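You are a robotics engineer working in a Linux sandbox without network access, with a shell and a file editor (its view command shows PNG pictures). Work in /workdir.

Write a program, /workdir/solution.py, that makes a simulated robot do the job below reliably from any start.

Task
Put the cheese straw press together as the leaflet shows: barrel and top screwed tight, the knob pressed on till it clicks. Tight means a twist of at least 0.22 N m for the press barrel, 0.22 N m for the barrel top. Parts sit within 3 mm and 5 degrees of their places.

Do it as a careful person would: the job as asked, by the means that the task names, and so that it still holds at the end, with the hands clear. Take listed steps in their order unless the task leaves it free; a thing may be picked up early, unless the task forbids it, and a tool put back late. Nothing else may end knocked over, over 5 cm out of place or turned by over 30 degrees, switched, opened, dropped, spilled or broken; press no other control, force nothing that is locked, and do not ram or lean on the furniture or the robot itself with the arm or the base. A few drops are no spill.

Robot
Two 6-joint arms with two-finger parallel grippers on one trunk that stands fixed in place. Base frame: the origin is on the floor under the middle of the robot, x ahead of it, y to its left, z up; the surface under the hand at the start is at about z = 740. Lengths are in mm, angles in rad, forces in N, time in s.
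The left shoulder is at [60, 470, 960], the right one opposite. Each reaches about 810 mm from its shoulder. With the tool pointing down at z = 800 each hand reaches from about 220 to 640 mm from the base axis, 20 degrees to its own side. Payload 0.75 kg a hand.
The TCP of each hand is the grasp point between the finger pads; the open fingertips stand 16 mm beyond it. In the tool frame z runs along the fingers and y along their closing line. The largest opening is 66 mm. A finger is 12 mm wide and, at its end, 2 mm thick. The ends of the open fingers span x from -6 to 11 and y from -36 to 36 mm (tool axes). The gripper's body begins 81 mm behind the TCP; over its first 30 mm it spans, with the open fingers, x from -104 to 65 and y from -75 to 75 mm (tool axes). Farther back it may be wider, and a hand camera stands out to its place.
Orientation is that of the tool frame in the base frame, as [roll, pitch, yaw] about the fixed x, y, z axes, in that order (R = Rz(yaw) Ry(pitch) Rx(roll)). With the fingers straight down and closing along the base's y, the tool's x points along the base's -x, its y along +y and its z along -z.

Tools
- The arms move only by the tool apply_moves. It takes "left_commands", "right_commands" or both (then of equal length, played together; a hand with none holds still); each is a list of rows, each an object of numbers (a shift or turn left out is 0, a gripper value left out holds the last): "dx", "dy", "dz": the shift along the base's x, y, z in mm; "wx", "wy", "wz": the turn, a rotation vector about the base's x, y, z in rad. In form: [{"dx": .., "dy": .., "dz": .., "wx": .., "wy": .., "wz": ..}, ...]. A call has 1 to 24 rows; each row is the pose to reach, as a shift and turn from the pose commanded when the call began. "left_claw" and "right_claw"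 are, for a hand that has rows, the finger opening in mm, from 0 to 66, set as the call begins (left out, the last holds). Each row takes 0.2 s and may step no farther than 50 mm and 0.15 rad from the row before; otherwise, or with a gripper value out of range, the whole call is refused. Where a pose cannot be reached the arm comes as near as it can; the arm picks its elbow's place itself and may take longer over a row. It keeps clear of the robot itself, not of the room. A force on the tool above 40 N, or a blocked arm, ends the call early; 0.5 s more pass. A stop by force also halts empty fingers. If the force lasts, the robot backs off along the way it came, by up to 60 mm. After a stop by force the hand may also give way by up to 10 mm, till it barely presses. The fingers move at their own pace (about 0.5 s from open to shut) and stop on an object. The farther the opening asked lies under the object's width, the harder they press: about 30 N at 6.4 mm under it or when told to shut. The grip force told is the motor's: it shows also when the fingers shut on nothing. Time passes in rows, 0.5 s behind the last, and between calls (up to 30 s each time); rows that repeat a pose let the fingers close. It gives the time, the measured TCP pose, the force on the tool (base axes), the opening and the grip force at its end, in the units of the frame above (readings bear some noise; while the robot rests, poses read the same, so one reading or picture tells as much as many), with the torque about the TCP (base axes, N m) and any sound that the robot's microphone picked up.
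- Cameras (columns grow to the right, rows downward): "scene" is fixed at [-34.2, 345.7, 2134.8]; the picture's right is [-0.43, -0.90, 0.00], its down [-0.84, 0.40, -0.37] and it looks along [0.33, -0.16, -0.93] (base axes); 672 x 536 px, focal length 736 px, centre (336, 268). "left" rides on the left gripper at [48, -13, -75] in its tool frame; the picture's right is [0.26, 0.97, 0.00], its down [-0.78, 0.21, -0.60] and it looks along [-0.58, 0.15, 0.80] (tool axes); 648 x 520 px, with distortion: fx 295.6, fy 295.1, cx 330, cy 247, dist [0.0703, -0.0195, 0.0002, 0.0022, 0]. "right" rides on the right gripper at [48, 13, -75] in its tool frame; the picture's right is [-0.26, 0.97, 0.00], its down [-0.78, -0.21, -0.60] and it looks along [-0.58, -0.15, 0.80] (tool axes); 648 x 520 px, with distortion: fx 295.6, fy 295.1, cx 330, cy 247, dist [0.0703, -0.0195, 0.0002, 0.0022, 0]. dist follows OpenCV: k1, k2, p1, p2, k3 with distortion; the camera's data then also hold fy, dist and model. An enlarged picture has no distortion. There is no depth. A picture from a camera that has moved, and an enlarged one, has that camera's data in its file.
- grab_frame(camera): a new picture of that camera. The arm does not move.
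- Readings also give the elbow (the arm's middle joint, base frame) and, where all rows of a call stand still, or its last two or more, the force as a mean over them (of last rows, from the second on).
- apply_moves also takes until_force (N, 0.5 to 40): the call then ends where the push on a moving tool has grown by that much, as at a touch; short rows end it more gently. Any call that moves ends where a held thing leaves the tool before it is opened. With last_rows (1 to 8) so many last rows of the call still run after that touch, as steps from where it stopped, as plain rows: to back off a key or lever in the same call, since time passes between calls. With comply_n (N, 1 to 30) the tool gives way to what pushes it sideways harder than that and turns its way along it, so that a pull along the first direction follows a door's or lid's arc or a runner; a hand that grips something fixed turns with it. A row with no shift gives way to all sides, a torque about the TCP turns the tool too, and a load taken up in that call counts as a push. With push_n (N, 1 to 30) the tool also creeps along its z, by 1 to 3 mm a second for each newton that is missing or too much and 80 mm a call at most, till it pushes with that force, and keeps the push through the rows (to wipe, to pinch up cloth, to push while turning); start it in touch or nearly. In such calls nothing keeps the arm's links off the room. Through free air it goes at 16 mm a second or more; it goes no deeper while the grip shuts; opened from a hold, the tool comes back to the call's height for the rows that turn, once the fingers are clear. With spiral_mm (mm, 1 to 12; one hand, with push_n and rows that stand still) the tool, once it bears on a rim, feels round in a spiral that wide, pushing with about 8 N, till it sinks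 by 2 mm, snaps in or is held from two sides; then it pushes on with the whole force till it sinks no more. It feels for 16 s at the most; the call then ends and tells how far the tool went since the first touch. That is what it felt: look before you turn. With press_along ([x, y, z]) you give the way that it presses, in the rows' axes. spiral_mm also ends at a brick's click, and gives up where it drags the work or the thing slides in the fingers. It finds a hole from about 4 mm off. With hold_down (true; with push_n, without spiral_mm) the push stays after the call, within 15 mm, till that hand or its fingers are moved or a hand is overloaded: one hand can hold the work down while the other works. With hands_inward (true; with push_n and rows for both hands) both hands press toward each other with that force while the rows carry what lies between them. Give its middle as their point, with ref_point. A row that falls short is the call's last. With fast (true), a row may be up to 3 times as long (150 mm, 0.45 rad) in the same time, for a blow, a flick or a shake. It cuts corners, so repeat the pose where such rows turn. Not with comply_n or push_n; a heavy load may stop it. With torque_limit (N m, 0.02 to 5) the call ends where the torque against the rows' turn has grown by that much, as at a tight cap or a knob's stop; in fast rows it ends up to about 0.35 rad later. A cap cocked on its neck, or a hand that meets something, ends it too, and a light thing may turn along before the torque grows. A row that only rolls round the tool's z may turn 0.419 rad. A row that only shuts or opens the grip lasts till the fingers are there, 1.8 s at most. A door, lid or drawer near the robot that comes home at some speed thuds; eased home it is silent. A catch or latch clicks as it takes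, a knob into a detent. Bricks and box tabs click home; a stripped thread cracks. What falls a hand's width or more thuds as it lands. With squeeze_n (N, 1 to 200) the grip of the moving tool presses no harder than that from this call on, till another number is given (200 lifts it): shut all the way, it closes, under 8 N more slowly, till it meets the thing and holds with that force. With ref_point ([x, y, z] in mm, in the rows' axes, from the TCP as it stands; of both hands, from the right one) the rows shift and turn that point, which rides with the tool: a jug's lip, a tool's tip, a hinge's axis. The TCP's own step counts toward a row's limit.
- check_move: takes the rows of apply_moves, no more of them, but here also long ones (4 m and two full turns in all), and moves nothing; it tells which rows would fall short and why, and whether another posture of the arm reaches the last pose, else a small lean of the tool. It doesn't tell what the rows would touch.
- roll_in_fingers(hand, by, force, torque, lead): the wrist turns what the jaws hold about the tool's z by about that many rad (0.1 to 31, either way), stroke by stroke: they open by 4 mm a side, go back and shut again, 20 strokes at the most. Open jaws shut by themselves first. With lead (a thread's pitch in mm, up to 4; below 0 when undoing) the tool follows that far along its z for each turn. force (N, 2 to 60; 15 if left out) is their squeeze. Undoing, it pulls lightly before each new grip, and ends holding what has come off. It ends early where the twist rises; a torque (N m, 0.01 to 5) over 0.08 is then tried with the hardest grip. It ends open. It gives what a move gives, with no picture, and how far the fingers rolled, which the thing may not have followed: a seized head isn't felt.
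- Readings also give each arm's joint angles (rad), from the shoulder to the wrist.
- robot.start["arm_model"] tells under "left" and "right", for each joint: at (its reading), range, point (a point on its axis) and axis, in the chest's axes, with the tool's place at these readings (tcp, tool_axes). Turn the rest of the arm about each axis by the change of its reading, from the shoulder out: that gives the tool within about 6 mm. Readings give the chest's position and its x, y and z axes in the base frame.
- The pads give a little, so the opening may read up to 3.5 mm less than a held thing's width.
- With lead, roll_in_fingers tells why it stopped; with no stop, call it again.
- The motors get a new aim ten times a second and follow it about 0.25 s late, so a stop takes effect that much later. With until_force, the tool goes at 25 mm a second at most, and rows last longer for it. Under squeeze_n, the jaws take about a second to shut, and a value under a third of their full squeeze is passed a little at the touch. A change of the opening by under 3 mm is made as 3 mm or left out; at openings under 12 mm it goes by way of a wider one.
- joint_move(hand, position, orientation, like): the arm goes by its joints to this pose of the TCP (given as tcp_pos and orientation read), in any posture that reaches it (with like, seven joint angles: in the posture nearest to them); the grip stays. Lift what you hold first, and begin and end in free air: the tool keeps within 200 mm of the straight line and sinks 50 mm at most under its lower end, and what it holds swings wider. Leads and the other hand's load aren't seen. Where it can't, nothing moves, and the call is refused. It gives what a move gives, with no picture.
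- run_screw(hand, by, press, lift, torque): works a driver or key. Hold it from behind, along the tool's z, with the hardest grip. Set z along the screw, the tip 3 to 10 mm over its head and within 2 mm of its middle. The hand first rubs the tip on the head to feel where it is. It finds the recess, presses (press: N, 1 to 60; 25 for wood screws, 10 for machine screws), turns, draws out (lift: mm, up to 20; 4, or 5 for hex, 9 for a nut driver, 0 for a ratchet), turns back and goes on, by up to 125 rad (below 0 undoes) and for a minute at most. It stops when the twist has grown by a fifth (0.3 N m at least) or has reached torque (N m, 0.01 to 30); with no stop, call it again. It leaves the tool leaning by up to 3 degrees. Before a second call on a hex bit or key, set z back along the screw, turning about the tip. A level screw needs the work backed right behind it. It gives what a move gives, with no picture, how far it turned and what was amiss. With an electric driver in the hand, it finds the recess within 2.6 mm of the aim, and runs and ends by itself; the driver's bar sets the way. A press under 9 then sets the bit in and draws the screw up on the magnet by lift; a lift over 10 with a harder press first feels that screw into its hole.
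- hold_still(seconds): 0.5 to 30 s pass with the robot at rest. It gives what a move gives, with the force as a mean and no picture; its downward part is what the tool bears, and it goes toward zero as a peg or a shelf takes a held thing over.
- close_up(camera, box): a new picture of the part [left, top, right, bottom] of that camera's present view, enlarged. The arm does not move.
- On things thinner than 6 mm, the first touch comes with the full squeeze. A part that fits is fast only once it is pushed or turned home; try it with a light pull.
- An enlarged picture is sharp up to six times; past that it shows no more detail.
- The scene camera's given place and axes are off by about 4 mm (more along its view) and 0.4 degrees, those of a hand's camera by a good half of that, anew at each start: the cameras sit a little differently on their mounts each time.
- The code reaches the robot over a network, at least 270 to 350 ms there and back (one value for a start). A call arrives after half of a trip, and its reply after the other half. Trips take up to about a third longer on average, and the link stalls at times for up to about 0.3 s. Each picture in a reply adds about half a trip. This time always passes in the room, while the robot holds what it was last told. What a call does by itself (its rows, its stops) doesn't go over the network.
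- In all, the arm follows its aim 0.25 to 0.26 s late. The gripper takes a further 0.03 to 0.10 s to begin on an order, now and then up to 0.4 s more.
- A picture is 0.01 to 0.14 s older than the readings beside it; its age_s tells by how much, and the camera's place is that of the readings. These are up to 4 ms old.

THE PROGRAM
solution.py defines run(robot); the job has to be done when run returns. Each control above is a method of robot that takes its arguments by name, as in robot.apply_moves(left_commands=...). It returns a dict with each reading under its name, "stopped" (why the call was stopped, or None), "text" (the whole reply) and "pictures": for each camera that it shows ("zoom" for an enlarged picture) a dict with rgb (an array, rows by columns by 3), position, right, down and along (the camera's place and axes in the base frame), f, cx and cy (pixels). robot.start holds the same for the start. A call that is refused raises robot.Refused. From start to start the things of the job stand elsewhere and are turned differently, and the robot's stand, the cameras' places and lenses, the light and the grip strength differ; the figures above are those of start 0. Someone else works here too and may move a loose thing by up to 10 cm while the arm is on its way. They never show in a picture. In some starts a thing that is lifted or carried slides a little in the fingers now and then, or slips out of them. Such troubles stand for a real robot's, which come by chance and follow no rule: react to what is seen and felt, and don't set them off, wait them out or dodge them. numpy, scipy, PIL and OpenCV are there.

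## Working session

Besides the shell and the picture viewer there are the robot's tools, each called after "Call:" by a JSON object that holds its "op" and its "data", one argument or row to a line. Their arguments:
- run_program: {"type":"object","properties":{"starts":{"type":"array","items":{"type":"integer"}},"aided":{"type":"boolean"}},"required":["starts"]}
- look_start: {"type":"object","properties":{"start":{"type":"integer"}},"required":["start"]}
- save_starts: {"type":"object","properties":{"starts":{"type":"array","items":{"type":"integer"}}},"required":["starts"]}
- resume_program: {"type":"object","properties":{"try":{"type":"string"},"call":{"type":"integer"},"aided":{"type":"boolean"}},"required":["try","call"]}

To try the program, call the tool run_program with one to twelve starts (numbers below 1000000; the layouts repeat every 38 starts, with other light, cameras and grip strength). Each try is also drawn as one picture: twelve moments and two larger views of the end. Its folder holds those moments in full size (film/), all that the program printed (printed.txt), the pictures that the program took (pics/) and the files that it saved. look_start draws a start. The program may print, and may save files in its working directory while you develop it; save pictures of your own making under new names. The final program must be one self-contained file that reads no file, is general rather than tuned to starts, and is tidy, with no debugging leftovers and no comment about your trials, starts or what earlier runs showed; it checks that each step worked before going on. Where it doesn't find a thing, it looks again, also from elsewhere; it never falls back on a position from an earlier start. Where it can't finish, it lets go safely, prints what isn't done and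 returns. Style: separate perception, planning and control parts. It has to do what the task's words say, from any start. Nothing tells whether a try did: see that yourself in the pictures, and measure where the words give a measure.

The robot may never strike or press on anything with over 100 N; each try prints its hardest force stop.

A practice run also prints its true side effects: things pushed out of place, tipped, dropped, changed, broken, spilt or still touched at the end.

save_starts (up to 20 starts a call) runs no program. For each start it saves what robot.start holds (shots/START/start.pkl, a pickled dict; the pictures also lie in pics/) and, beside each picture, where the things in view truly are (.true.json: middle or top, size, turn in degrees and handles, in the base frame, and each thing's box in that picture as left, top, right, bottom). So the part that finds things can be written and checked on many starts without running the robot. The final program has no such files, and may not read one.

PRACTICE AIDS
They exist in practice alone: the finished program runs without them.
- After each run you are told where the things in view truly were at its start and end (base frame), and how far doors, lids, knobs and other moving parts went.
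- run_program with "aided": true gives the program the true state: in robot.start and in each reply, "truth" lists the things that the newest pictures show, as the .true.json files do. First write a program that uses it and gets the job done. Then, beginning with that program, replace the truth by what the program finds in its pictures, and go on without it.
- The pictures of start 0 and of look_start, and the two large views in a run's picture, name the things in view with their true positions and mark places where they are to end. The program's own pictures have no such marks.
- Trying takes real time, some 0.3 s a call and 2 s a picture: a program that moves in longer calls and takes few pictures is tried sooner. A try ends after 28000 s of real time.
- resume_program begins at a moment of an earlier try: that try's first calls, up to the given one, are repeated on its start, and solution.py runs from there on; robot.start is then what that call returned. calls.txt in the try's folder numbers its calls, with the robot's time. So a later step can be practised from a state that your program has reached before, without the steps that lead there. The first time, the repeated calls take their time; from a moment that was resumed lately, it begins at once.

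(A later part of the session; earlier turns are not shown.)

```bash
cd /workdir && cat src/50_routes.py src/55_grasps.py
```

```text
# ======================================================================================
# Planning: clearance, routes and places to look from
# ======================================================================================

SIGHT = unit([-0.3, 0.0, 0.95])
WRIST_GAP = 0.3


class Space:
    """The room that one arm, with what it holds, has among given obstacles."""

    def __init__(self, arm, obstacles, opening=None, load=None):
        self.kin, self.obstacles = arm.kin, obstacles
        self.balls = hand_balls(arm.hand, arm.opening if opening is None else opening)
        if load is not None:
            self.balls = np.vstack([self.balls, np.c_[load, np.zeros(len(load))]])

    def clearance(self, path, obstacles=None):
        """The smallest gap, for each set of joints on a path."""
        upper, fore, hand = map(np.array, zip(*(arm_balls(self.kin, q, self.balls) for q in path)))
        balls = np.concatenate([upper[:, 3:], fore, hand], axis=1)
        gaps = [(obstacle.distance(balls[..., :3]) - balls[..., 3]).min(axis=1) for obstacle in obstacles or self.obstacles]
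        own = np.linalg.norm(hand[:, :, None, :3] - upper[:, None, :, :3], axis=-1)
        gaps.append((own - hand[:, :, None, 3] - upper[:, None, :, 3]).min(axis=(1, 2)))
        return np.min(gaps, axis=0)

    def is_free(self, path, margin):
        """Whether a path keeps the margin, which may be less only on the way from and to its ends."""
        tips = np.array([self.kin.forward(q)[:3, 3] for q in path])
        gaps = self.clearance(path)
        ramps = [gaps[end] - 1.5 + 0.2 * np.linalg.norm(tips - tips[end], axis=1) for end in (0, -1)]
        return bool(np.all(gaps >= np.minimum(margin, np.minimum(*ramps))))


def postures(kin, tool, near):
    """The usable ways to reach a pose, the one nearest to given joints first."""
    found = []
    for side in (1.0, -1.0):
        joints = kin.solve(tool, np.array([0.0, 0.0, 0.0, 0.0, side, 0.0]))
        if (joints is not None and kin.room(joints).min() > 0.06 and joints[2] > 0.42
                and abs(joints[4]) > WRIST_GAP and abs(joints[3]) < 2.0):
            found.append(joints)
    return sorted(found, key=lambda joints: travel_cost(near, joints))


def travel_cost(a, b):
    return float(np.abs(a - b) @ [1.0, 1.0, 1.0, 0.6, 0.6, 0.25]) + 2.0 * (a[4] * b[4] < 0)


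def straight_path(kin, begin, goal):
    """Joints along the straight way from given joints to a pose; None where the arm cannot follow it."""
    first = kin.forward(begin)
    step = difference(first, goal)
    count = int(max(norm(step[:3]) / 10.0, norm(step[3:]) / 0.06)) + 1
    path = [begin]
    for k in range(count):
        joints = kin.solve(blend(first, goal, (k + 1) / count), path[-1])
        if joints is None or kin.room(joints).min() < 0.0 or np.abs(joints - path[-1]).max() > 0.3:
            return None
        path.append(joints)
    return path[1:]


def joint_path(begin, end):
    """Even steps between two sets of joints; the wrist does not roll while it is nearly straight."""
    count = int(np.max(np.abs(end - begin) / [0.04, 0.04, 0.05, 0.1, 0.08, 0.15])) + 1
    path = np.linspace(begin, end, count + 1)[1:]
    bent = np.abs(path[:, 4]) > WRIST_GAP - 0.05
    if bent.any():
        path[:, [3, 5]] = begin[[3, 5]] + np.outer(np.cumsum(bent) / bent.sum(), (end - begin)[[3, 5]])
    return list(path)


def raised(kin, joints, rise):
    """A path that goes up by so much, drawing in towards the shoulder where the reach asks for it."""
    if rise == 0.0:
        return []
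    tool = kin.forward(joints)
    inward = unit((kin.shoulder - tool[:3, 3]) * [1.0, 1.0, 0.0])
    for share in (0.0, 0.3, 0.7):
        path = straight_path(kin, joints, shifted(tool, rise * (UP + share * inward)))
        if path is not None and path[-1][2] > min(0.35, joints[2]):
            return path
    return None


def plan_route(space, begin, end, margin=28.0):
    """A free path between two sets of joints: the lowest one that goes up, across and down."""
    kin = space.kin
    rises = sorted(itertools.product((0.0, 40.0, 90.0, 160.0, 240.0), repeat=2), key=sum)
    ups = {rise: raised(kin, begin, rise) for rise, _ in rises}
    downs = {rise: raised(kin, end, rise) for rise, _ in rises}
    detours = np.random.default_rng(0).normal(size=(8, 6)) * [0.3, 0.25, 0.25, 0.0, 0.0, 0.0] + [0, -0.45, 0.15, 0, 0, 0]
    for wanted in (margin, margin / 2.0):
        for detour in (None, *detours):
            for first, last in rises if detour is None else rises[::6]:
                if ups[first] is None or downs[last] is None:
                    continue
                head, tail = [begin] + ups[first], downs[last][::-1] + [end]
                stops = [head[-1], tail[0]]
                if detour is not None:
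                    stops.insert(1, np.clip((head[-1] + tail[0]) / 2.0 + detour, kin.low + 0.4, kin.high - 0.4))
                path = head + [q for a, b in zip(stops, stops[1:]) for q in joint_path(a, b)] + tail[1:]
                if space.is_free(path, wanted):
                    return path[1:]
    return None


def bearing(kin, point):
    return math.atan2(point[1] - kin.shoulder[1], point[0] - kin.shoulder[0])


def aimed_tool(kin, axes, target, distance):
    """The tool pose with these axes whose camera has the target in the part of its view that is free."""
    return pose(target - axes @ (SIGHT * distance + kin.mount[:3, 3]), axes)


def vantages(space, near, target, distance, tilts=(0.0, 0.25, 0.5, 0.75, -0.25), swings=(0.0, 0.5, -0.5, 1.0, -1.0)):
    """Free joints from which the hand's camera sees a target, the plainest first."""
    for swing, tilt in sorted(itertools.product(swings, tilts), key=lambda pair: abs(pair[0]) + abs(pair[1] - tilts[0])):
        axes = tool_axes(bearing(space.kin, target) + swing, tilt)
        for joints in postures(space.kin, aimed_tool(space.kin, axes, target, distance), near):
            if space.clearance([joints])[0] > 22.0:
                yield joints


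def leaflet_stations(space, sheet, count, seed):
    """Joints, as unlike each other as can be, from which the hand's camera sees the leaflet."""
    random = np.random.default_rng(seed)
    choices = []
    for _ in range(6000):
        target = transform(sheet, [random.uniform(-90.0, 90.0), random.uniform(110.0, 190.0), 0.0])
        axes = tool_axes(random.uniform(-1.3, 1.7), random.uniform(0.2, 1.5), random.uniform(-math.pi, math.pi))
        if (axes @ SIGHT) @ sheet[:3, 2] > -0.55:
            continue
        joints = space.kin.solve(aimed_tool(space.kin, axes, target, random.uniform(280.0, 540.0)))
        if (joints is not None and space.kin.room(joints).min() > 0.3 and joints[4] > 0.4 and abs(joints[3]) < 1.5
                and space.clearance([joints])[0] > 40.0):
            choices.append(joints)
            if len(choices) == 70:
                break
    if len(choices) < count:
        raise Trouble("there is no room to look at the leaflet")
    spots = np.array(choices) * [2.5, 2.0, 2.0, 1.2, 1.5, 0.6]
    chosen = [0]
    while len(chosen) < count:
        chosen.append(int(cdist(spots, spots[chosen]).min(axis=1).argmax()))
    return sorted((choices[k] for k in chosen), key=lambda joints: joints[5] - joints[3])


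def resting_joints(arm, obstacles, eye):
    """A folded posture off the table in which the arm hides least of it from the scene camera."""
    x, y, z = np.meshgrid(np.arange(280.0, 830.0, 60.0), np.arange(-350.0, 700.0, 60.0), (TABLE_Z, TABLE_Z + 150.0))
    watched = np.stack([x, y, z], axis=-1)[(z == TABLE_Z) | ((x > 680.0) & (y > -50.0) & (y < 520.0))]
    space = Space(arm, obstacles, 66.0)
    choices = [np.array([waist, lift, bend, 0.0, 1.55, 0.0]) for waist in (-0.9, -0.45, 0.0, 0.45)
               for lift, bend in ((-0.45, 1.95), (-0.6, 2.25))]
    choices = [joints for joints, gap in zip(choices, space.clearance(choices)) if gap > 25.0]
    return min(choices, key=lambda joints: 4.0 * joints[0] + np.sum(
        Balls(np.vstack(arm_balls(arm.kin, joints, space.balls))).hides(watched, eye)))


# ======================================================================================
# Planning: grasps, and places to set parts down
# ======================================================================================

DOWN_REACH = (290.0, 524.0)
STAND_OFF, LIFT = 70.0, 45.0
STANDING_LEANS, LYING_LEANS = (0.0, 0.3, 0.55, 0.8, 1.0), (0.8, 0.95, 1.1, 1.25, 1.4)


class Grip:
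    """A part's width, and the heights on its axis at which the pads take it.

    There is one height for fitting it, some for moving it, and one for when it is upside down.
    Its weight is at the height of its balance.
    """

    def __init__(self, width, fitting, moving, balance, upturned=None, upturned_width=None):
        self.width, self.fitting, self.moving, self.balance = width, fitting, moving, balance
        self.upturned, self.upturned_width = upturned, upturned_width or width


GRIPS = {
    "ring": Grip(58.6, 27.0, (26.0, 20.0), 18.0, 9.0),
    "die": Grip(47.6, 14.0, (11.0, 13.0), 5.0, 1.0),
    "barrel": Grip(48.2, 100.0, (55.0, 40.0, 102.0), 57.0, 11.0),
    "plunger": Grip(10.0, 130.0, (60.0, 35.0, 85.0, 115.0, 145.0), 60.0),
    "yoke": Grip(59.8, 9.5, (10.0, 11.5), 5.0),
    "top": Grip(58.0, 14.0, (12.0, 14.0), 10.0, 3.0),
    "collar": Grip(26.0, 15.0, (11.0, 13.5), 9.0),
    "knob": Grip(39.8, 25.0, (22.0,), 20.0, 3.0, 22.0),
}


class Aim:
    """A tool pose, the straight way (a shift) back from it, and what speaks against it.

    Once it is checked, it also has its arm, and the joints at the far end of that way.
    """

    def __init__(self, cost, tool, back, **notes):
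        self.cost, self.tool, self.back, self.notes = cost, tool, back, notes
        self.arm = self.before = None


def posture_cost(joints, near):
    return (0.3 * travel_cost(near, joints) + 0.5 * abs(joints[3]) + 0.1 * abs(joints[5])
            + 2.0 * max(0.0, 0.75 - joints[2]) + 2.0 * max(0.0, 0.6 - abs(joints[4])))


def best_aim(arm, aims, space, shun=(), margin=0.4, usable=None):
    """The cheapest aim that the arm can go to through a space, best at some distance from things to shun."""
    ranked = cheapest_first((aim.cost + posture_cost(joints, arm.joints), aim, joints) for aim in aims
                            for joints in postures(arm.kin, aim.tool, arm.joints))
    best = None
    for cost, aim, joints in ranked[:400]:
        if best is not None and cost >= best.cost:
            break
        if space.clearance([joints])[0] < margin:
            continue
        path = straight_path(arm.kin, joints, shifted(aim.tool, aim.back))
        if path is None or path[-1][2] < 0.33 or min(abs(q[4]) for q in path) < WRIST_GAP - 0.05:
            continue
        path = [joints] + path[::-2]
        if space.clearance(path).min() < margin or (usable is not None and not usable(aim)):
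            continue
        if shun:
            cost += 0.3 * max(0.0, 12.0 - space.clearance(path, shun).min())
        if best is None or cost < best.cost:
            best = Aim(cost, aim.tool, aim.back, **aim.notes)
            best.arm, best.before = arm, path[1]
    return best


def squared_frame(part, kin):
    """The part's pose, spun so that its y axis is level, or the other way up if it is alike both ways."""
    frame = part.turned_over if part.name in ("collar", "yoke") and part.tilt > math.pi / 2.0 else part.frame
    if part.shape.wings is not None:
        return frame
    axis = frame[:3, 2]
    if abs(axis[2]) > 0.94:
        turn = rot_z(bearing(kin, part.middle)) @ rot_y(math.pi * (axis[2] < 0.0))
        return pose(frame[:3, 3], turn_onto(turn[:, 2], axis) @ turn)
    return pose(frame[:3, 3], rot_z(math.atan2(axis[1], axis[0])) @ rot_y(math.acos(axis[2])))


def grasp_aims(part, kin, leans, heights, width, turns=None):
    """Ways to close the fingers across a part's axis, leaning by so much from straight along it."""
    frames = [squared_frame(part, kin)]
    if part.name == "collar" and abs(frames[0][2, 2]) < 0.5:
        frames.append(Part(part.shape, frames[0]).turned_over)
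    if turns is None:
        turns = (np.radians([0, 20, -20, 40, -40, 180, 160, 200, 140, 220]) if part.shape.wings is not None
                 else np.radians(np.arange(0, 360, 15)))
    for frame, lean, height, turn, roll in itertools.product(frames, leans, heights, turns, (0.0, math.pi)):
        axes = tool_axes(turn, lean, roll)
        local = pose(UP * height - axes @ PAD, axes)
        tool = frame @ local
        if tool[2, 2] < -0.25 and (roll == 0.0 or abs(math.sin(lean)) > 0.01):
            slope = abs(frame[2, 2])
            cost = (2.5 * slope * abs(math.sin(lean)) + 5.0 * abs(tool[2, 1]) + 0.5 * (1.0 + tool[2, 2])
                    + 0.03 * (1.0 - slope) * abs(height - GRIPS[part.name].balance) + 0.2 * heights.index(height)
                    + (part.shape.wings is not None) * abs(math.sin(turn)))
            yield Aim(cost, tool, -STAND_OFF * tool[:3, 2], hold=inverse(local), height=height, width=width,
                      kind=(lean, height, roll))


def opening_for(width):
    return min(66.0, width + 16.0)


def upright_tool(tool, hold, place):
    """The tool pose, as like a given one as can be, that has the held part upright with its foot at a place."""
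    axes = turn_onto(tool[:3, :3] @ hold[:3, 2], UP) @ tool[:3, :3]
    return pose(place - axes @ hold[:3, 3], axes)


def placing_aims(kin, hold, place, back, cost=0.0, count=16):
    """The ways, spun about the vertical, to have a held part upright with its foot at a place."""
    closing = hold[1, :3]
    first = bearing(kin, place) + math.pi / 2.0 - math.atan2(closing[1], closing[0])
    for spin in first + np.arange(count) * 2.0 * math.pi / count:
        yield Aim(cost, pose(place, rot_z(spin)) @ inverse(hold), back, place=place)


def level_reach(kin, points):
    return np.linalg.norm((points - kin.shoulder)[..., :2], axis=-1)


def free_spots(world, part, kin, others):
    """Flat places where a hand can take a part from above, and what speaks against each."""
    spots = table_grid(TABLE_Z, np.maximum(world.table_low + [55.0, 120.0], [285.0, -450.0]),
                       (620.0, world.table_high[1] - 150.0), 18.0).reshape(-1, 3)
    edge = world.board_gap(spots)
    spots[edge < 0.0, 2] += BOARD_SIZE[2]
    reach = level_reach(kin, spots)
    room = np.min([other.distance(spots + height * UP) - 35.0 * (other.rims[:, 2].max() > TABLE_Z + 90.0)
                   for other in others for height in (8.0, 40.0)] + [world.leaflet.distance(spots + 20.0 * UP) - 40.0], axis=0)
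    room -= part.shape.span
    good = (reach > DOWN_REACH[0]) & (reach < DOWN_REACH[1]) & (np.abs(edge) > part.shape.radius + 14.0) & (room > 28.0)
    cost = (0.003 * np.linalg.norm(spots - part.middle, axis=1) + 0.03 * np.maximum(0.0, 70.0 - room)
            + 0.02 * np.maximum(0.0, 60.0 - np.abs(edge)) + 0.5 * (edge < 0.0)
            + 0.008 * np.maximum(0.0, world.table_low[0] + 130.0 - spots[:, 0]))
    return cheapest_first(zip(cost[good], spots[good]))


def cheapest_first(entries):
    return sorted(entries, key=lambda entry: entry[0])


def plan_standing(arm, hold, spots, space, shun=()):
    """How an arm can stand a part, held in this way, on one of some spots, and draw its fingers back."""
    def can_leave(aim):
        return bool(postures(arm.kin, shifted(aim.tool, -50.0 * aim.tool[:3, 2]), arm.joints))

    longest = 595.0 + arm.kin.HAND * math.hypot(hold[2, 0], hold[2, 1])
    spots = [entry for entry in spots if level_reach(arm.kin, entry[1]) < longest]
    for first in range(0, min(len(spots), 48), 8):
        aims = [aim for cost, spot in spots[first:first + 8] for aim in placing_aims(arm.kin, hold, spot, LIFT * UP, cost, 12)]
        best = best_aim(arm, aims, space, shun, usable=can_leave)
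        if best is not None:
            return best
    return None


def holder_aims(kin, site):
    """Ways for a hand to hold the barrel from the side, under its flange."""
    for swing, tilt, height in itertools.product(np.linspace(-0.9, 0.9, 13), (1.5, 1.42), (82.0, 76.0, 88.0)):
        axes = tool_axes(bearing(kin, site) + swing, tilt)
        yield Aim(abs(swing) + 3.0 * (1.5 - tilt) + 0.05 * abs(height - 82.0),
                  pose(site + height * UP - axes @ PAD, axes), -STAND_OFF * axes[:, 2], height=height)


def taking_aims(frame, giving_tool, grip):
    """Ways to take a part by its top from a hand that holds its foot, with the fingers crosswise."""
    closing = frame[:3, :3].T @ giving_tool[:3, 1]
    for turn in math.atan2(closing[1], closing[0]) + np.array([0.0, math.pi]):
        local = pose(UP * grip.fitting - tool_axes(turn) @ PAD, tool_axes(turn))
        yield Aim(0.0, frame @ local, STAND_OFF * frame[:3, 2], hold=inverse(local), height=grip.fitting, width=grip.width)


def giving_aims(hold, taker):
    """Ways to hold a part out in the air between the arms, its top towards the taker."""
    for x, z, side, spin in itertools.product((370.0, 300.0, 440.0), (1050.0, 1130.0), (0.0, 0.4, -0.4), range(12)):
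        axis = heading(side + math.copysign(math.pi / 2.0, taker.kin.shoulder[1]))
        frame = pose([x, 0.0, z], turn_onto(UP, axis) @ rot_z(spin * math.pi / 6.0))
        tool = frame @ inverse(hold)
        yield Aim(abs(side) + abs(x - 370.0) / 300.0 + (z - 1050.0) / 300.0, tool, -STAND_OFF * tool[:3, 2], frame=frame)
```

```bash
cd /workdir && cat src/65_cell.py
```

```text
# ======================================================================================
# Control: getting about, looking for things and handling loose parts
# ======================================================================================

class Cell:
    """The two arms at the table.  One works at a time; the other rests unless it holds something."""

    def __init__(self, robot):
        self.rig, self.world = Rig(robot), World()
        self.left, self.right = self.arms = [self.rig.arms[hand] for hand in HANDS]
        self.page = None
        self.last_seen = {}
        for arm in self.arms:
            arm.resting = resting_joints(arm, self.world.obstacles(), self.rig.camera_frame("scene")[:3, 3])

    # ---- getting about ----

    def other(self, arm):
        return self.right if arm is self.left else self.left

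    def space(self, arm, opening=None, but=(), laden=True, now=False):
        """The room for an arm: as it is now, or once the other arm has made way."""
        other = self.other(arm)
        body = Balls(other.body(other.joints if now or other.held is not None else other.resting))
        load = transform(arm.hold, arm.held.shape.rims) if laden and arm.held is not None else None
        return Space(arm, self.world.obstacles([*but, arm.held]) + [body], opening, load)

    def neighbours(self, *but):
        return [part for part in self.world.parts.values() if part.frame is not None and part not in but]

    def crowd(self, part):
        return [other for other in self.neighbours(part) if other.distance(part.rims).min() < 60.0]

    def go(self, arm, joints, claw=None):
        path = plan_route(self.space(arm, max(claw or 0.0, arm.opening), now=True), arm.joints, joints)
        if path is None:
            raise Trouble("there is no free way for the %s arm" % arm.hand)
        arm.follow(path, claw=claw, rest=3)

    def rest(self, arm):
        if np.abs(arm.joints - arm.resting).max() > 0.08:
            self.go(arm, arm.resting)

    def travel(self, arm, joints, claw=None):
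        if self.other(arm).held is None:
            self.rest(self.other(arm))
        self.go(arm, joints, claw)

    def go_and_see(self, arm, point, distances, **options):
        """Take a hand's camera to where it sees a point, from the least distance that there is room for."""
        for distance in distances:
            for joints in vantages(self.space(arm, 66.0), arm.joints, point, distance, **options):
                self.travel(arm, joints, 66.0)
                return True
        return False

    def go_near(self, point, distances):
        """Have the nearer free hand see a point; gives its arm, or None."""
        def effort(arm):
            return norm(point - arm.kin.shoulder) + 0.3 * norm(point - arm.tool[:3, 3])

        return next((arm for arm in sorted(self.arms, key=effort)
                     if arm.held is None and self.go_and_see(arm, point, distances)), None)

    # ---- finding out where things are ----

    def calibrate(self):
        """Look at the leaflet from many postures, and work out the arms' and cameras' errors from that."""
        for arm in self.arms:
            self.rest(arm)
        whole = self.rig.look("scene")
        sheet = guess_leaflet(whole)
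        corners = [[x * LEAFLET_WIDTH, y * LEAFLET_LENGTH, 0.0] for x in (-0.5, 0.5) for y in (0.0, 1.0)]
        reference = self.rig.look("scene", transform(sheet, corners), 40.0)
        views = []
        for attempt in range(3):
            for arm in self.arms:
                for joints in leaflet_stations(self.space(arm), sheet, 10, attempt):
                    with contextlib.suppress(Trouble):
                        self.travel(arm, joints)
                        views.append(self.rig.look(arm.hand))
            matches = match_print(reference, views, sheet)
            if min(sum(match[0].camera == hand for match in matches) for hand in HANDS) < 6:
                continue
            self.rig.scene_error, page, misfit = calibrate(reference, matches, {a.hand: a.kin for a in self.arms}, sheet)
            if misfit < 0.4:
                whole.frame = whole.read_frame @ self.rig.scene_error
                self.place_leaflet(centre_leaflet(page, [match[0] for match in matches] + [whole]))
                return
        raise Trouble("the cameras could not be calibrated on the leaflet")

    def place_leaflet(self, page):
        self.page = page
        self.world.leaflet = Block(page @ pose([0.0, LEAFLET_LENGTH / 2.0, -100.0]),
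                                   [LEAFLET_WIDTH + 20.0, LEAFLET_LENGTH + 20.0, 210.0])

    def wide_look(self, camera, points=None, margin=0.0):
        """A picture to search in, with the arms and the leaflet left out."""
        view = self.rig.look(camera, points, margin)
        view.cover(leaflet_corners(self.page))
        for arm in self.arms:
            if arm.hand != camera:
                view.cover_balls(arm.body(arm.joints))
        return view

    def scene_views(self):
        for arm in self.arms:
            self.rest(arm)
        return [self.wide_look("scene", [x, y, TABLE_Z + 20.0], 170.0) for x in (370.0, 620.0)
                for y in (-280.0, 0.0, 280.0, 560.0)]

    def hand_view(self, point, distances, points=None, margin=0.0):
        """A picture of a place by the nearer free hand, in a list that is empty if neither gets there."""
        arm = self.go_near(point, distances)
        return [] if arm is None else [self.wide_look(arm.hand, points, margin)]

    def survey(self):
        """Find the table, the boards and all the parts."""
        views = self.scene_views()
        for arm, places in ((self.right, ((340, -200), (600, -200), (330, 0))),
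                            (self.left, ((340, 500), (600, 500), (600, 150), (340, 150)))):
            for x, y in places:
                point = np.array([x, y, TABLE_Z])
                swing = bearing(arm.kin, point)
                if self.go_and_see(arm, point, (400.0,), swings=(-swing, 0.0, -swing / 2.0)):
                    views.append(self.wide_look(arm.hand))
        self.rig.wood = wood_shades(views)
        for view in views:
            view.wood = self.rig.wood[view.camera]
        self.world.table_low, self.world.table_high = find_table(views)
        self.world.boards = find_boards(views, self.world)
        self.search(views)

    def lose(self, part):
        self.last_seen[part.name], part.frame = part.middle, None

    def search(self, views=()):
        """Look, from more and more places, until every part is found."""
        views, tried, area = list(views), [], None
        for attempt in range(16):
            missing = [name for name, part in self.world.parts.items() if part.frame is None]
            for name, fit in find_parts(missing, views, self.world, area).items() if views else ():
                if merit(fit) < SURE_FIT:
                    views += self.hand_view(fit.part.middle, (230.0, 300.0, 380.0), fit.part.rims, 30.0)
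                    fit = refit(fit.part, views[-1:], self.world)
                if fit is not None and merit(fit) > POOR_FIT:
                    self.world.parts[name].frame = fit.part.frame
                    missing.remove(name)
            if not missing:
                return
            if attempt % 6 == 2:
                views, area = views[-4:] + self.scene_views(), None
            else:
                tried.append(least_seen(views, self.world, self.last_seen.get(missing[0]), tried))
                views += self.hand_view(tried[-1], (340.0, 420.0))
                area = (tried[-1][:2] - 240.0, tried[-1][:2] + 240.0)
        raise Trouble("the %s cannot be found" % " and the ".join(missing))

    def inspect(self, arm, part):
        """Look closely at a part; if it has gone, search for it.  Tells whether it lay where it was thought to."""
        view = self.rig.look(arm.hand, part.rims, 14.0)
        fit = refit(part, [view], self.world, self.crowd(part))
        if fit is not None:
            part.frame = fit.part.frame
            return True
        self.lose(part)
        self.search()
        return norm(part.middle - self.last_seen[part.name]) < 6.0

    def measure_hold(self, arm):
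        """See how the part lies in the fingers."""
        self.check_hold(arm)
        view = self.rig.look(arm.hand, arm.held.rims, 10.0)
        view.doubt = 0.1
        fit = fit_held(arm.held, view)
        if fit.score > 0.33:
            arm.hold = inverse(view.tool) @ fit.part.frame
            arm.held.frame = arm.tool @ arm.hold

    def check_hold(self, arm):
        if arm.held is not None and arm.opening < arm.width - 6.0:
            part, arm.held = arm.held, None
            self.lose(part)
            raise Trouble("the %s has slipped out of the fingers" % part.name)

    # ---- handling loose parts ----

    def plan_grasp(self, arm, part, aims, width, usable=None):
        shun = self.neighbours(part) + self.world.boards * bool(part.rims[:, 2].min() < TABLE_Z + 5.0)
        return best_aim(arm, aims, self.space(arm, opening_for(width)), shun, usable=usable)

    def plan_fitting_grasp(self, part):
        """The left hand's grasp from straight above the part's top, with which it is put on."""
        grip = GRIPS[part.name]
        if squared_frame(part, self.left.kin)[2, 2] < 0.75:
            return None
        return self.plan_grasp(self.left, part, grasp_aims(part, self.left.kin, (0.0,), (grip.fitting,), grip.width), grip.width)

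    def plan_moving_grasp(self, part, spots):
        """A grasp by either hand after which the part can be stood on one of some spots, or be handed over."""
        grip, upright = GRIPS[part.name], squared_frame(part, self.left.kin)[2, 2]
        plans = []
        for arm in self.arms:
            if upright < -0.75 and grip.upturned is not None:
                aims = grasp_aims(part, arm.kin, [math.pi - lean for lean in STANDING_LEANS[:4]], (grip.upturned,),
                                  grip.upturned_width)
                plans.append(self.plan_grasp(arm, part, aims, grip.upturned_width))
                continue
            space, known = self.space(arm, opening_for(grip.width), but=[part]), {}

            def can_stand(aim):
                if aim.notes["kind"] not in known:
                    known[aim.notes["kind"]] = plan_standing(arm, aim.notes["hold"], spots, space) is not None
                return known[aim.notes["kind"]]

            heights = grip.moving if upright < 0.75 or part.name != "plunger" else (grip.fitting,) + grip.moving
            aims = grasp_aims(part, arm.kin, STANDING_LEANS if upright > 0.75 else LYING_LEANS, heights, grip.width)
            plans.append(self.plan_grasp(arm, part, aims, grip.width, can_stand))
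        return min(filter(None, plans), key=lambda plan: plan.cost, default=None)

    def look_closely(self, part):
        """Go and see a part with the nearer free hand."""
        arm = self.go_near(part.middle, (170.0, 230.0, 300.0))
        if arm is not None:
            self.inspect(arm, part)

    def pick(self, part, planner):
        """Go to the part, look at it again and take it, as a planner says; False if that finds no grasp."""
        def is_near(plan):
            return (plan is not None and plan.arm is arm and np.abs(plan.before - arm.joints).max() < 0.3
                    and norm((arm.tool - arm.kin.forward(plan.before))[:3, 3]) < 14.0)

        for _ in range(6):
            grasp = planner()
            if grasp is None:
                return False
            arm = grasp.arm
            arm.wide = opening_for(grasp.notes["width"])
            self.travel(arm, grasp.before, arm.wide)
            if not self.inspect(arm, part):
                continue
            grasp = planner()
            if is_near(grasp) and self.close_in(part, grasp):
                arm.follow(raised(arm.kin, arm.joints, LIFT) or raised(arm.kin, arm.joints, LIFT / 3.0) or [arm.joints], BRISK)
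                self.check_hold(arm)
                return True
        raise Trouble("the %s does not stay where it is seen" % part.name)

    def close_in(self, part, grasp, watch=True):
        """From just before a grasp, go in and shut the fingers; False if a last look shows that the part has gone."""
        arm, way = grasp.arm, -unit(grasp.back)
        arm.line_up(shifted(grasp.tool, -28.0 * way), way, 1.0)
        if watch and not is_still_there(part, self.rig.look(arm.hand, part.rims, 14.0), self.crowd(part)):
            arm.back_off(-way, STAND_OFF - 28.0)
            return False
        short = arm.advance(grasp.tool, way)
        if short > 1.5:
            short = arm.advance(grasp.tool, way, min(short + 1.0, 4.0))
        if short > 4.0:
            raise Trouble("the fingers do not get round the %s" % part.name)
        if not arm.grip(grasp.notes["width"]):
            raise Trouble("the fingers shut to %.0f mm on the %s" % (arm.opening, part.name))
        slip = transform(inverse(arm.tool), grasp.tool[:3, 3]) * [1.0, 0.0, 1.0]
        arm.held, arm.hold, arm.width = part, shifted(grasp.notes["hold"], slip), arm.opening
        part.frame = arm.tool @ arm.hold
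        return True

    def spots_for(self, part, arm=None):
        return free_spots(self.world, part, (arm or self.left).kin, self.neighbours(part))

    def stand(self, arm, spots):
        """Stand the held part upright on one of some spots, and let go of it."""
        part = arm.held
        self.measure_hold(arm)
        space = self.space(arm, arm.wide, laden=False)
        plans = (plan_standing(arm, arm.hold, [(cost, spot + gap * UP) for cost, spot in choice], space, self.neighbours(part))
                 for choice in (spots, self.spots_for(part, arm)) for gap in (0.0, 2.5, 5.0))
        plan = next(filter(None, plans), None)
        if plan is None:
            raise Trouble("there is no way to stand the %s up" % part.name)
        self.travel(arm, plan.before)
        self.measure_hold(arm)
        tool = upright_tool(arm.tool, arm.hold, plan.notes["place"])
        arm.line_up(shifted(tool, 12.0 * UP), -UP, 3.0)
        if arm.advance(tool, -UP, 1.5) > 1.0:
            arm.advance(tool, -UP, 4.0)
        self.release(arm)
        part.stand_at(np.append(part.frame[:2, 3], self.world.floors(part.middle, 0.0)[0]))

    def lay_down(self, arm):
        """Put the held part on a free spot as it lies in the fingers."""
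        part, space = arm.held, self.space(arm, arm.wide, laden=False)
        aims = []
        for (cost, spot), turn in itertools.product(self.spots_for(part, arm)[:40], np.linspace(-1.5, 1.5, 7)):
            tool = pose(spot, tool_axes(bearing(arm.kin, spot) + turn, 0.2))
            rims = transform(tool @ arm.hold, part.shape.rims)
            tool = shifted(tool, (spot[2] - rims[:, 2].min()) * UP)
            if min(other.distance(rims).min() for other in self.neighbours(part)) > 20.0:
                aims.append(Aim(cost, tool, LIFT * UP))
        plan = best_aim(arm, aims, space)
        if plan is None:
            raise Trouble("there is no place to lay the %s down" % part.name)
        self.travel(arm, plan.before)
        arm.advance(plan.tool, -UP, 2.0)
        self.release(arm)
        self.lose(part)

    def release(self, arm):
        self.check_hold(arm)
        arm.let_go()
        arm.back_off(-arm.tool[:3, 2], STAND_OFF)

    def hand_over(self, giver):
        """Pass a part that is held by its foot to the other hand, which takes it by its top."""
        part, taker = giver.held, self.other(giver)
        grip = GRIPS[part.name]
        taker.wide = opening_for(grip.width)

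        def plan_taking(frame, tool):
            return best_aim(taker, taking_aims(frame, tool, grip), Space(taker, self.world.obstacles([part]), taker.wide))

        self.measure_hold(giver)
        plan = best_aim(giver, giving_aims(giver.hold, taker), self.space(giver), margin=30.0,
                        usable=lambda aim: plan_taking(aim.notes["frame"], aim.tool) is not None)
        if plan is None:
            raise Trouble("there is no way to hand the %s over" % part.name)
        self.travel(giver, plan.before)
        giver.glide(plan.tool)
        for _ in range(2):
            self.measure_hold(giver)
            grasp = plan_taking(part.frame, giver.tool)
            if grasp is None:
                raise Trouble("the other hand cannot reach the %s" % part.name)
            self.travel(taker, grasp.before, taker.wide)
        fit = Fit(part, [self.rig.look(taker.hand, part.rims, 10.0)], pose_spread(1.5, 0.02)).settle(ROUGH_REACHES[3:])
        self.close_in(part, (fit.score > 0.4 and plan_taking(fit.part.frame, giver.tool)) or grasp, watch=False)
        self.release(giver)
        self.rest(giver)

    def restand(self, part, spots):
        """Stand a part upright on one of the spots that a function gives; False if it cannot be taken."""
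        if not self.pick(part, lambda: self.plan_moving_grasp(part, spots())):
            return False
        arm = self.left if self.left.held is part else self.right
        if arm.hold[2, 2] > 0.5:
            self.hand_over(arm)
            arm = self.other(arm)
        self.stand(arm, spots())
        return True

    def shift_aside(self, part, loose):
        """Stand the loose part that lies nearest to a part elsewhere."""
        others = [other for other in loose if other is not part]
        nearest = min(others, key=lambda other: other.distance(part.rims).min(), default=None)
        if nearest is None or nearest.distance(part.rims).min() > 150.0 or not self.restand(
                nearest, lambda: [entry for entry in self.spots_for(nearest) if min(
                    norm(entry[1] - other.middle) for other in (part, nearest)) > 140.0]):
            raise Trouble("there is no way to get at the %s" % part.name)

    @staticmethod
    def is_covered(part, loose):
        """Whether another loose part leans on this one."""
        return any(other is not part and other.tilt > 0.1 and other.distance(part.rims).min() < 4.0
                   and other.middle[2] > part.middle[2] for other in loose)

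    def fetch(self, part, loose):
        """Get a part into the left hand, held from straight above its top."""
        for attempt in range(6):
            covered = self.is_covered(part, loose)
            if not covered and self.pick(part, lambda: self.plan_fitting_grasp(part)):
                return
            if not covered and self.restand(part, lambda: self.spots_for(part)):
                continue
            if attempt % 2 == 0:
                self.look_closely(part)
            else:
                self.shift_aside(part, loose)
        raise Trouble("the %s cannot be taken from above" % part.name)

    def recover(self):
        """Get both hands empty and clear, and find again what has been lost."""
        self.rig.call("hold_still", seconds=0.8)
        for arm in self.arms:
            with contextlib.suppress(Trouble):
                self.check_hold(arm)
            if arm.held is None:
                arm.let_go()
            if self.space(arm, laden=False).clearance([arm.joints])[0] < 25.0 or arm.held is not None:
                arm.back_off(UP if arm.held is not None else -arm.tool[:3, 2], STAND_OFF)
        for arm in self.arms:
            if arm.held is not None:
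                try:
                    self.stand(arm, self.spots_for(arm.held))
                except Trouble:
                    self.check_hold(arm)
                    self.lay_down(arm)
```

```bash
cd /workdir && cat src/70_job.py
```

```text
# ======================================================================================
# The job
# ======================================================================================

PITCH = 3.0
SNUG, JUST_TIGHT, TIGHT = 0.13, 0.27, 0.32
STROKE, PIECE = 5.8, 0.72
MARKERS = ("ring", "barrel", "top")


class Seat:
    """Heights of a part's foot over the ring's: where it enters, where it comes to rest, and where it ends.

    A part that the fingers cannot take all the way in is let go at a greater height.
    """

    def __init__(self, mouth, rest, home, let_go=None):
        self.mouth, self.rest, self.home, self.let_go = mouth, rest, home, let_go or rest


SEATS = {
    "ring": Seat(0.0, 0.0, 0.0),
    "die": Seat(36.0, 13.0, 13.0, let_go=31.0),
    "barrel": Seat(36.0, 34.0, 25.0),
    "plunger": Seat(135.0, 15.5, 15.5),
    "yoke": Seat(135.0, 113.5, 113.5),
    "top": Seat(167.5, 132.5, 123.5),
    "collar": Seat(179.0, 140.5, 140.5),
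    "knob": Seat(179.0, 169.0, 168.0),
}


class Press:
    """The press, built up on its ring in the leaflet's order."""

    def __init__(self, cell):
        self.cell, self.rig, self.parts = cell, cell.rig, cell.world.parts
        self.arm = cell.left
        self.fitted = []
        self.site = None

    @property
    def loose(self):
        return [part for part in self.parts.values() if part not in self.fitted]

    @property
    def height(self):
        return max(SEATS[part.name].home + part.shape.height for part in self.fitted)

    def set_site(self, site):
        self.site = np.array(site)
        for part in self.fitted:
            part.stand_at(self.site + SEATS[part.name].home * UP)

    # ---- where the press stands ----

    def stacks(self, newest):
        """The ways the press may look while it is not known whether its newest part is on, and how far."""
        if newest is None:
            return [self.fitted]
        seat, axes = SEATS[newest.name], np.eye(3) if newest.frame is None else turn_onto(newest.frame[:3, 2], UP) @ newest.frame[:3, :3]
        return [self.fitted] + [self.fitted + [Part(newest.shape, pose(self.site + height * UP, axes))]
                                for height in {seat.rest, seat.home}]

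    def sight(self, reach, newest=None):
        """Correct the site by a picture from where the left hand is; gives the picture, or None if the press is not in it."""
        stacks, fits = self.stacks(newest), []
        markers = [[part for part in stack if part.name in MARKERS][-1] for stack in stacks]
        view = self.rig.look("left", np.vstack([part.rims for part in (markers[0], stacks[-1][-1])]), reach + 8.0)
        for stack, marker in zip(stacks, markers):
            screens = [part for part in (*stack, self.arm.held) if part is not marker and part is not None]
            fits.append(fit_upright(marker, view, screens, reach))
        fit = max(fits, key=merit)
        if merit(fit) < 0.4:
            return None
        self.set_site(np.append(fit.part.at(fit.part.shape.height)[:2], self.site[2]))
        return view

    def look_over(self, newest=None):
        """Look at the press from above with the empty hand, from farther off if it has been moved."""
        height = max(part.rims[:, 2].max() for part in self.stacks(newest)[-1] if part.name != "plunger") - self.site[2]
        for distance, reach in ((170.0, 9.0), (330.0, 125.0), (260.0, 40.0), (400.0, 125.0)):
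            if not self.cell.go_and_see(self.arm, self.site + height * UP, (distance, distance + 60.0)):
                continue
            view = self.sight(reach, newest)
            if view is not None and reach > 20.0:
                self.cell.go_and_see(self.arm, self.site + height * UP, (170.0, 230.0))
                view = self.sight(12.0, newest)
            if view is not None:
                return view
        raise Trouble("the press is not to be seen where it stood")

    def plan_holder(self, site, but=()):
        right = self.cell.right
        return best_aim(right, holder_aims(right.kin, site), self.cell.space(right, 66.0, but), margin=3.0)

    def suits(self, site):
        """Whether both hands can do their work at a site."""
        others = [part for part in self.loose if part.name != "ring"]
        column = site + np.outer(np.arange(5.0, 180.0, 10.0), UP)
        return (DOWN_REACH[0] - 6.0 < level_reach(self.arm.kin, site) < DOWN_REACH[1] + 6.0
                and abs(self.cell.world.board_gap(site)) > 33.0 and level_reach(self.cell.right.kin, site) < 790.0
                and all(part.distance(column).min() > (85.0 if part.rims[:, 2].max() > TABLE_Z + 90.0 else 42.0) for part in others)
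                and self.plan_holder(site, list(self.parts.values())) is not None)

    def found(self):
        """Have the ring stand where the press can be built on it."""
        cell, ring = self.cell, self.parts["ring"]

        def drawback(spot):
            left, right = (level_reach(arm.kin, spot) for arm in cell.arms)
            return 0.015 * (max(0.0, abs(left - 430.0) - 60.0) + max(0.0, abs(right - 720.0) - 40.0)
                            + max(0.0, cell.world.table_low[0] + 180.0 - spot[0]))

        def sites():
            spots = cheapest_first((cost + drawback(spot), spot) for cost, spot in cell.spots_for(ring))
            spots = (entry for entry in spots if self.suits(entry[1] + 15.0 * heading(0.8)) and self.suits(entry[1]))
            return list(itertools.islice(spots, 16))

        for _ in range(6):
            if ring.tilt < 0.1 and self.suits(ring.frame[:3, 3]):
                cell.go_and_see(self.arm, ring.at(ring.shape.height), (160.0, 220.0, 300.0))
                if cell.inspect(self.arm, ring) and ring.tilt < 0.1 and self.suits(ring.frame[:3, 3]):
                    self.fitted = [ring]
                    return self.set_site(ring.frame[:3, 3])
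            elif cell.is_covered(ring, self.loose) or not cell.restand(ring, sites):
                cell.shift_aside(ring, self.loose)
        raise Trouble("the ring cannot be stood where both hands reach it")

    # ---- putting a part on ----

    def present(self, part):
        """Hold the part beside the press, and see how it lies in the fingers and where the press stands."""
        cell, arm, seat = self.cell, self.arm, SEATS[part.name]
        rise = self.height + 12.0 - seat.let_go
        laden, asides = cell.space(arm), {}

        def can_look(aim):
            for lift, side in itertools.product((8.0, 70.0, 130.0), (65.0, -80.0)):
                for joints in postures(arm.kin, shifted(aim.tool, (rise + lift) * UP + side * aim.tool[:3, 1]), arm.joints)[:1]:
                    if laden.clearance([joints])[0] > 16.0:
                        asides[aim.tool.tobytes()] = joints
                        return True
            return False

        aims = list(placing_aims(arm.kin, arm.hold, self.site + seat.let_go * UP, rise * UP))
        for aim in aims if part.shape.wings is not None else ():
            aim.cost += 3.0 * abs((aim.tool @ arm.hold)[:3, 0] @ heading(bearing(cell.right.kin, self.site)))
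        plan = best_aim(arm, aims, cell.space(arm, arm.wide, self.fitted, laden=False), margin=3.0, usable=can_look)
        if plan is None:
            raise Trouble("there is no room to put the %s on" % part.name)
        cell.travel(arm, asides[plan.tool.tobytes()])
        cell.measure_hold(arm)
        if transform(inverse(arm.hold), PAD)[2] < GRIPS[part.name].fitting - 6.0 or arm.hold[2, 2] > -0.96:
            raise Trouble("the %s has shifted too far in the fingers" % part.name)
        if self.sight(9.0) is None and self.sight(30.0) is None:
            raise Trouble("the press is not where it stood")

    def sink(self, tool, seat, feel):
        """Lower the held part from its seat's mouth, given the tool's pose for height 0; False if it jams."""
        arm = self.arm
        for height in np.arange(seat.mouth - 8.0, seat.let_go + 4.0, -30.0):
            goal = shifted(tool, height * UP)
            if arm.advance(goal, -UP) > 4.5 and not (feel and arm.feel_in(goal)):
                return False
        goal, beyond = shifted(tool, seat.let_go * UP), 2.0 * (seat.let_go == seat.rest)
        short = arm.advance(goal, -UP, beyond)
        if short > 1.8:
            short = arm.advance(goal, -UP, beyond + min(short + 1.0, 5.0))
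        return short < 3.0 or (feel and arm.feel_in(goal))

    def put_on(self, part):
        arm, seat = self.arm, SEATS[part.name]
        for attempt in range(3):
            self.present(part)
            tool = upright_tool(arm.tool, arm.hold, self.site)
            clear = shifted(tool, (self.height + 12.0) * UP)
            self.cell.go(arm, arm.joints_for(clear, arm.joints))
            arm.line_up(shifted(tool, (seat.mouth + 5.0) * UP), -UP)
            self.rig.sounds.clear()
            self.cell.check_hold(arm)
            if self.sink(tool, seat, attempt > 0):
                return self.cell.release(arm)
            print("The %s does not go in; trying again." % part.name)
            arm.glide(clear)
        raise Trouble("the %s does not go in" % part.name)

    def height_of(self, part):
        """How high the part's foot is on the press, or None if it does not sit on it straight."""
        seat = SEATS[part.name]
        view = self.look_over(part)
        if part.name == "die":
            height, worth = star_height(pose(self.site), view, np.arange(8.0, 45.0))
            if worth > 0.3:
                part.frame = pose(self.site + (height - 1.0) * UP)
            return height - 1.0 if worth > 0.3 else None
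        fit = fit_on_axis(part.shape, self.site, {seat.rest, seat.home}, view, self.fitted)
        if merit(fit) < 0.33 or norm((fit.part.middle - self.site)[:2]) > 4.0 or fit.part.tilt > 0.1:
            return None
        part.frame = fit.part.frame
        return part.frame[2, 3] - self.site[2]

    # ---- making parts fast ----

    def take_rim(self, part, centred):
        """Grip a part that stands on the press, the wrist wound back for a full stroke.

        Either the wrist's axis lies on the part's, or the middle of the pads does, which holds better.
        """
        arm, grip = self.arm, GRIPS[part.name]
        for attempt in range(3):
            joints = arm.joints_for(pose(part.at(grip.fitting + PAD[2] + 1.5 * attempt), tool_axes(0.0)), arm.resting)
            joints[5] = -arm.kin.sense * STROKE / 2.0
            tool = arm.kin.forward(joints) @ pose([-PAD[0] * centred, 0.0, 0.0])
            if norm((tool - arm.tool)[:3, 3]) > 20.0:
                self.cell.travel(arm, arm.joints_for(shifted(tool, 40.0 * UP), joints), 66.0)
            else:
                arm.follow(joint_path(arm.joints, arm.joints_for(shifted(tool, 12.0 * UP), joints)))
            arm.line_up(tool, -UP, 1.2)
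            if arm.grip(grip.width):
                return
            arm.let_go()
        raise Trouble("the %s cannot be gripped to turn it" % part.name)

    def twist(self, tool, first, last, push):
        """Turn the gripped part on from one angle to another, pushing it down; gives the twist that it then takes."""
        arm = self.arm
        arm.bear_down([tool @ pose(axes=rot_z(turn)) for turn in np.linspace(first, last, 7)[1:]], push)
        readings = [-arm.torque @ arm.tool[:3, 2]]
        while np.mean(readings) > SNUG and len(readings) < 3:
            self.rig.call("hold_still", seconds=0.5)
            readings.append(-arm.torque @ arm.tool[:3, 2])
        return float(np.mean(readings))

    def stroke(self, push, snug_push):
        """Turn the gripped part as far as the wrist goes, or till it is tight; gives the turn and the greatest twist.

        Where the hand bears down harder once the part is snug, the table holds the press against the twist.
        """
        arm = self.arm
        tool, width, turned, twists = arm.tool, arm.opening, 0.0, [0.0]
        while turned + PIECE < STROKE and twists[-1] < TIGHT and min(twists[-5:]) < SNUG and arm.opening > width - 2.5:
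            step, force = (PIECE / 3.0, snug_push) if twists[-1] > SNUG else (PIECE, push)
            twists.append(self.twist(tool, turned, turned + step, force))
            turned += step
        if snug_push > push:
            arm.bear_down([tool @ pose(axes=rot_z(turned + 0.03 * row)) for row in range(4)], 0.0)
        arm.let_go()
        return turned, max(twists)

    def screw(self, part, push, snug_push):
        """Screw a part down stroke by stroke until it is tight, never twisting it back."""
        arm, seat, twists = self.arm, SEATS[part.name], [0.0]
        arm.wide = 66.0
        while len(twists) < 9 and max(twists) < TIGHT and min(twists[-3:]) < JUST_TIGHT:
            self.take_rim(part, twists[-1] > SNUG + 0.06)
            turned, twist = self.stroke(push, snug_push)
            twists.append(twist)
            sunk = min(PITCH * turned / (2 * math.pi), part.frame[2, 3] - self.site[2] - seat.home)
            guess = Part(part.shape, shifted(part.frame, -sunk * UP))
            fit = fit_upright(guess, self.rig.look("left", guess.rims, 12.0), self.fitted, 9.0, rise=1.0)
            part.frame = fit.part.frame if merit(fit) > 0.33 else guess.frame
            self.set_site(np.append(part.at(part.shape.height)[:2], self.site[2]))
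        arm.back_off(UP, STAND_OFF)
        if max(twists) < JUST_TIGHT:
            raise Trouble("the %s does not get tight" % part.name)
        print("The %s is tight at %.2f N m." % (part.name, max(twists)))

    def steady(self):
        """Hold the barrel from the side with the right hand."""
        cell, right = self.cell, self.cell.right
        for _ in range(3):
            plan = self.plan_holder(self.site)
            if plan is not None:
                break
            cell.shift_aside(self.parts["ring"], [part for part in self.loose if part.name != "top"])
        else:
            raise Trouble("the right hand cannot get at the barrel")
        right.wide, barrel = 66.0, self.parts["barrel"]
        cell.travel(right, plan.before, 66.0)
        plan.notes.update(hold=inverse(plan.tool) @ barrel.frame, width=GRIPS["barrel"].width)
        cell.close_in(barrel, plan, watch=False)

    @property
    def clicked(self):
        return any("snap" in sound or "click" in sound for sound in self.rig.sounds)

    def push_home(self, knob):
        """Press on the knob with shut fingers, harder each time, until it clicks."""
        arm = self.arm
        tool = pose(knob.at(knob.shape.height + FINGERTIP), tool_axes(bearing(arm.kin, self.site)))
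        tool = shifted(tool, -PAD[0] * tool[:3, 0])
        self.cell.travel(arm, arm.joints_for(shifted(tool, 30.0 * UP), arm.resting), 0.0)
        arm.line_up(shifted(tool, 6.0 * UP), -UP)
        arm.advance(tool, -UP, 2.0)
        for force in (18.0, 25.0, 30.0, 34.0):
            if not self.clicked:
                arm.bear_down([tool] * 5, force)
        arm.bear_down([tool] * 3, 0.0)
        arm.back_off(UP, STAND_OFF)
        if not self.clicked:
            raise Trouble("the knob does not click")

    def fasten(self, part):
        cell = self.cell
        if part.name == "barrel":
            self.screw(part, 15.0, 33.0)
        elif part.name == "top":
            self.steady()
            try:
                self.screw(part, 5.0, 5.0)
            finally:
                cell.right.held = None
            cell.release(cell.right)
        elif part.name == "knob" and not self.clicked:
            self.push_home(part)

    # ---- the steps ----

    def add(self, part, again):
        """Put a part on the press and make it fast; after a mishap, first see whether it is on already."""
        cell, seat = self.cell, SEATS[part.name]
        height = self.height_of(part) if again else None
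        if height is None:
            cell.search()
            if len(self.fitted) == 1 and not self.suits(self.site):
                self.fitted = []
                self.found()
            cell.fetch(part, self.loose)
            self.put_on(part)
            height = self.height_of(part)
        if height is None or height > seat.rest + 4.0:
            raise Trouble("the %s does not sit right" % part.name)
        if part.name in ("barrel", "top", "knob"):
            self.fasten(part)
            height = self.height_of(part)
            if height is None or abs(height - seat.home) > 3.5:
                raise Trouble("the %s has not gone home" % part.name)
        self.fitted.append(part)
        self.set_site(self.site)

    def step(self, part):
        for attempt in range(7):
            try:
                if attempt:
                    self.cell.recover()
                if part.name == "ring":
                    self.cell.search()
                    self.found()
                else:
                    self.add(part, attempt > 0)
                return print("The %s is in place." % part.name)
            except Trouble as trouble:
                print("Trouble with the %s: %s." % (part.name, trouble))
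        raise Trouble("the %s could not be put on" % part.name)


def run(robot):
    cell = Cell(robot)
    press = Press(cell)
    try:
        cell.calibrate()
        cell.survey()
        for name in SEATS:
            press.step(cell.world.parts[name])
        print("The press is put together.")
    except (Trouble, robot.Refused) as trouble:
        print("Stopping: %s.  Not done: %s." % (trouble, ", ".join(part.name for part in press.loose)))
        with contextlib.suppress(Trouble, robot.Refused):
            cell.recover()
    for arm in cell.arms:
        with contextlib.suppress(Trouble, robot.Refused):
            cell.rest(arm)
```

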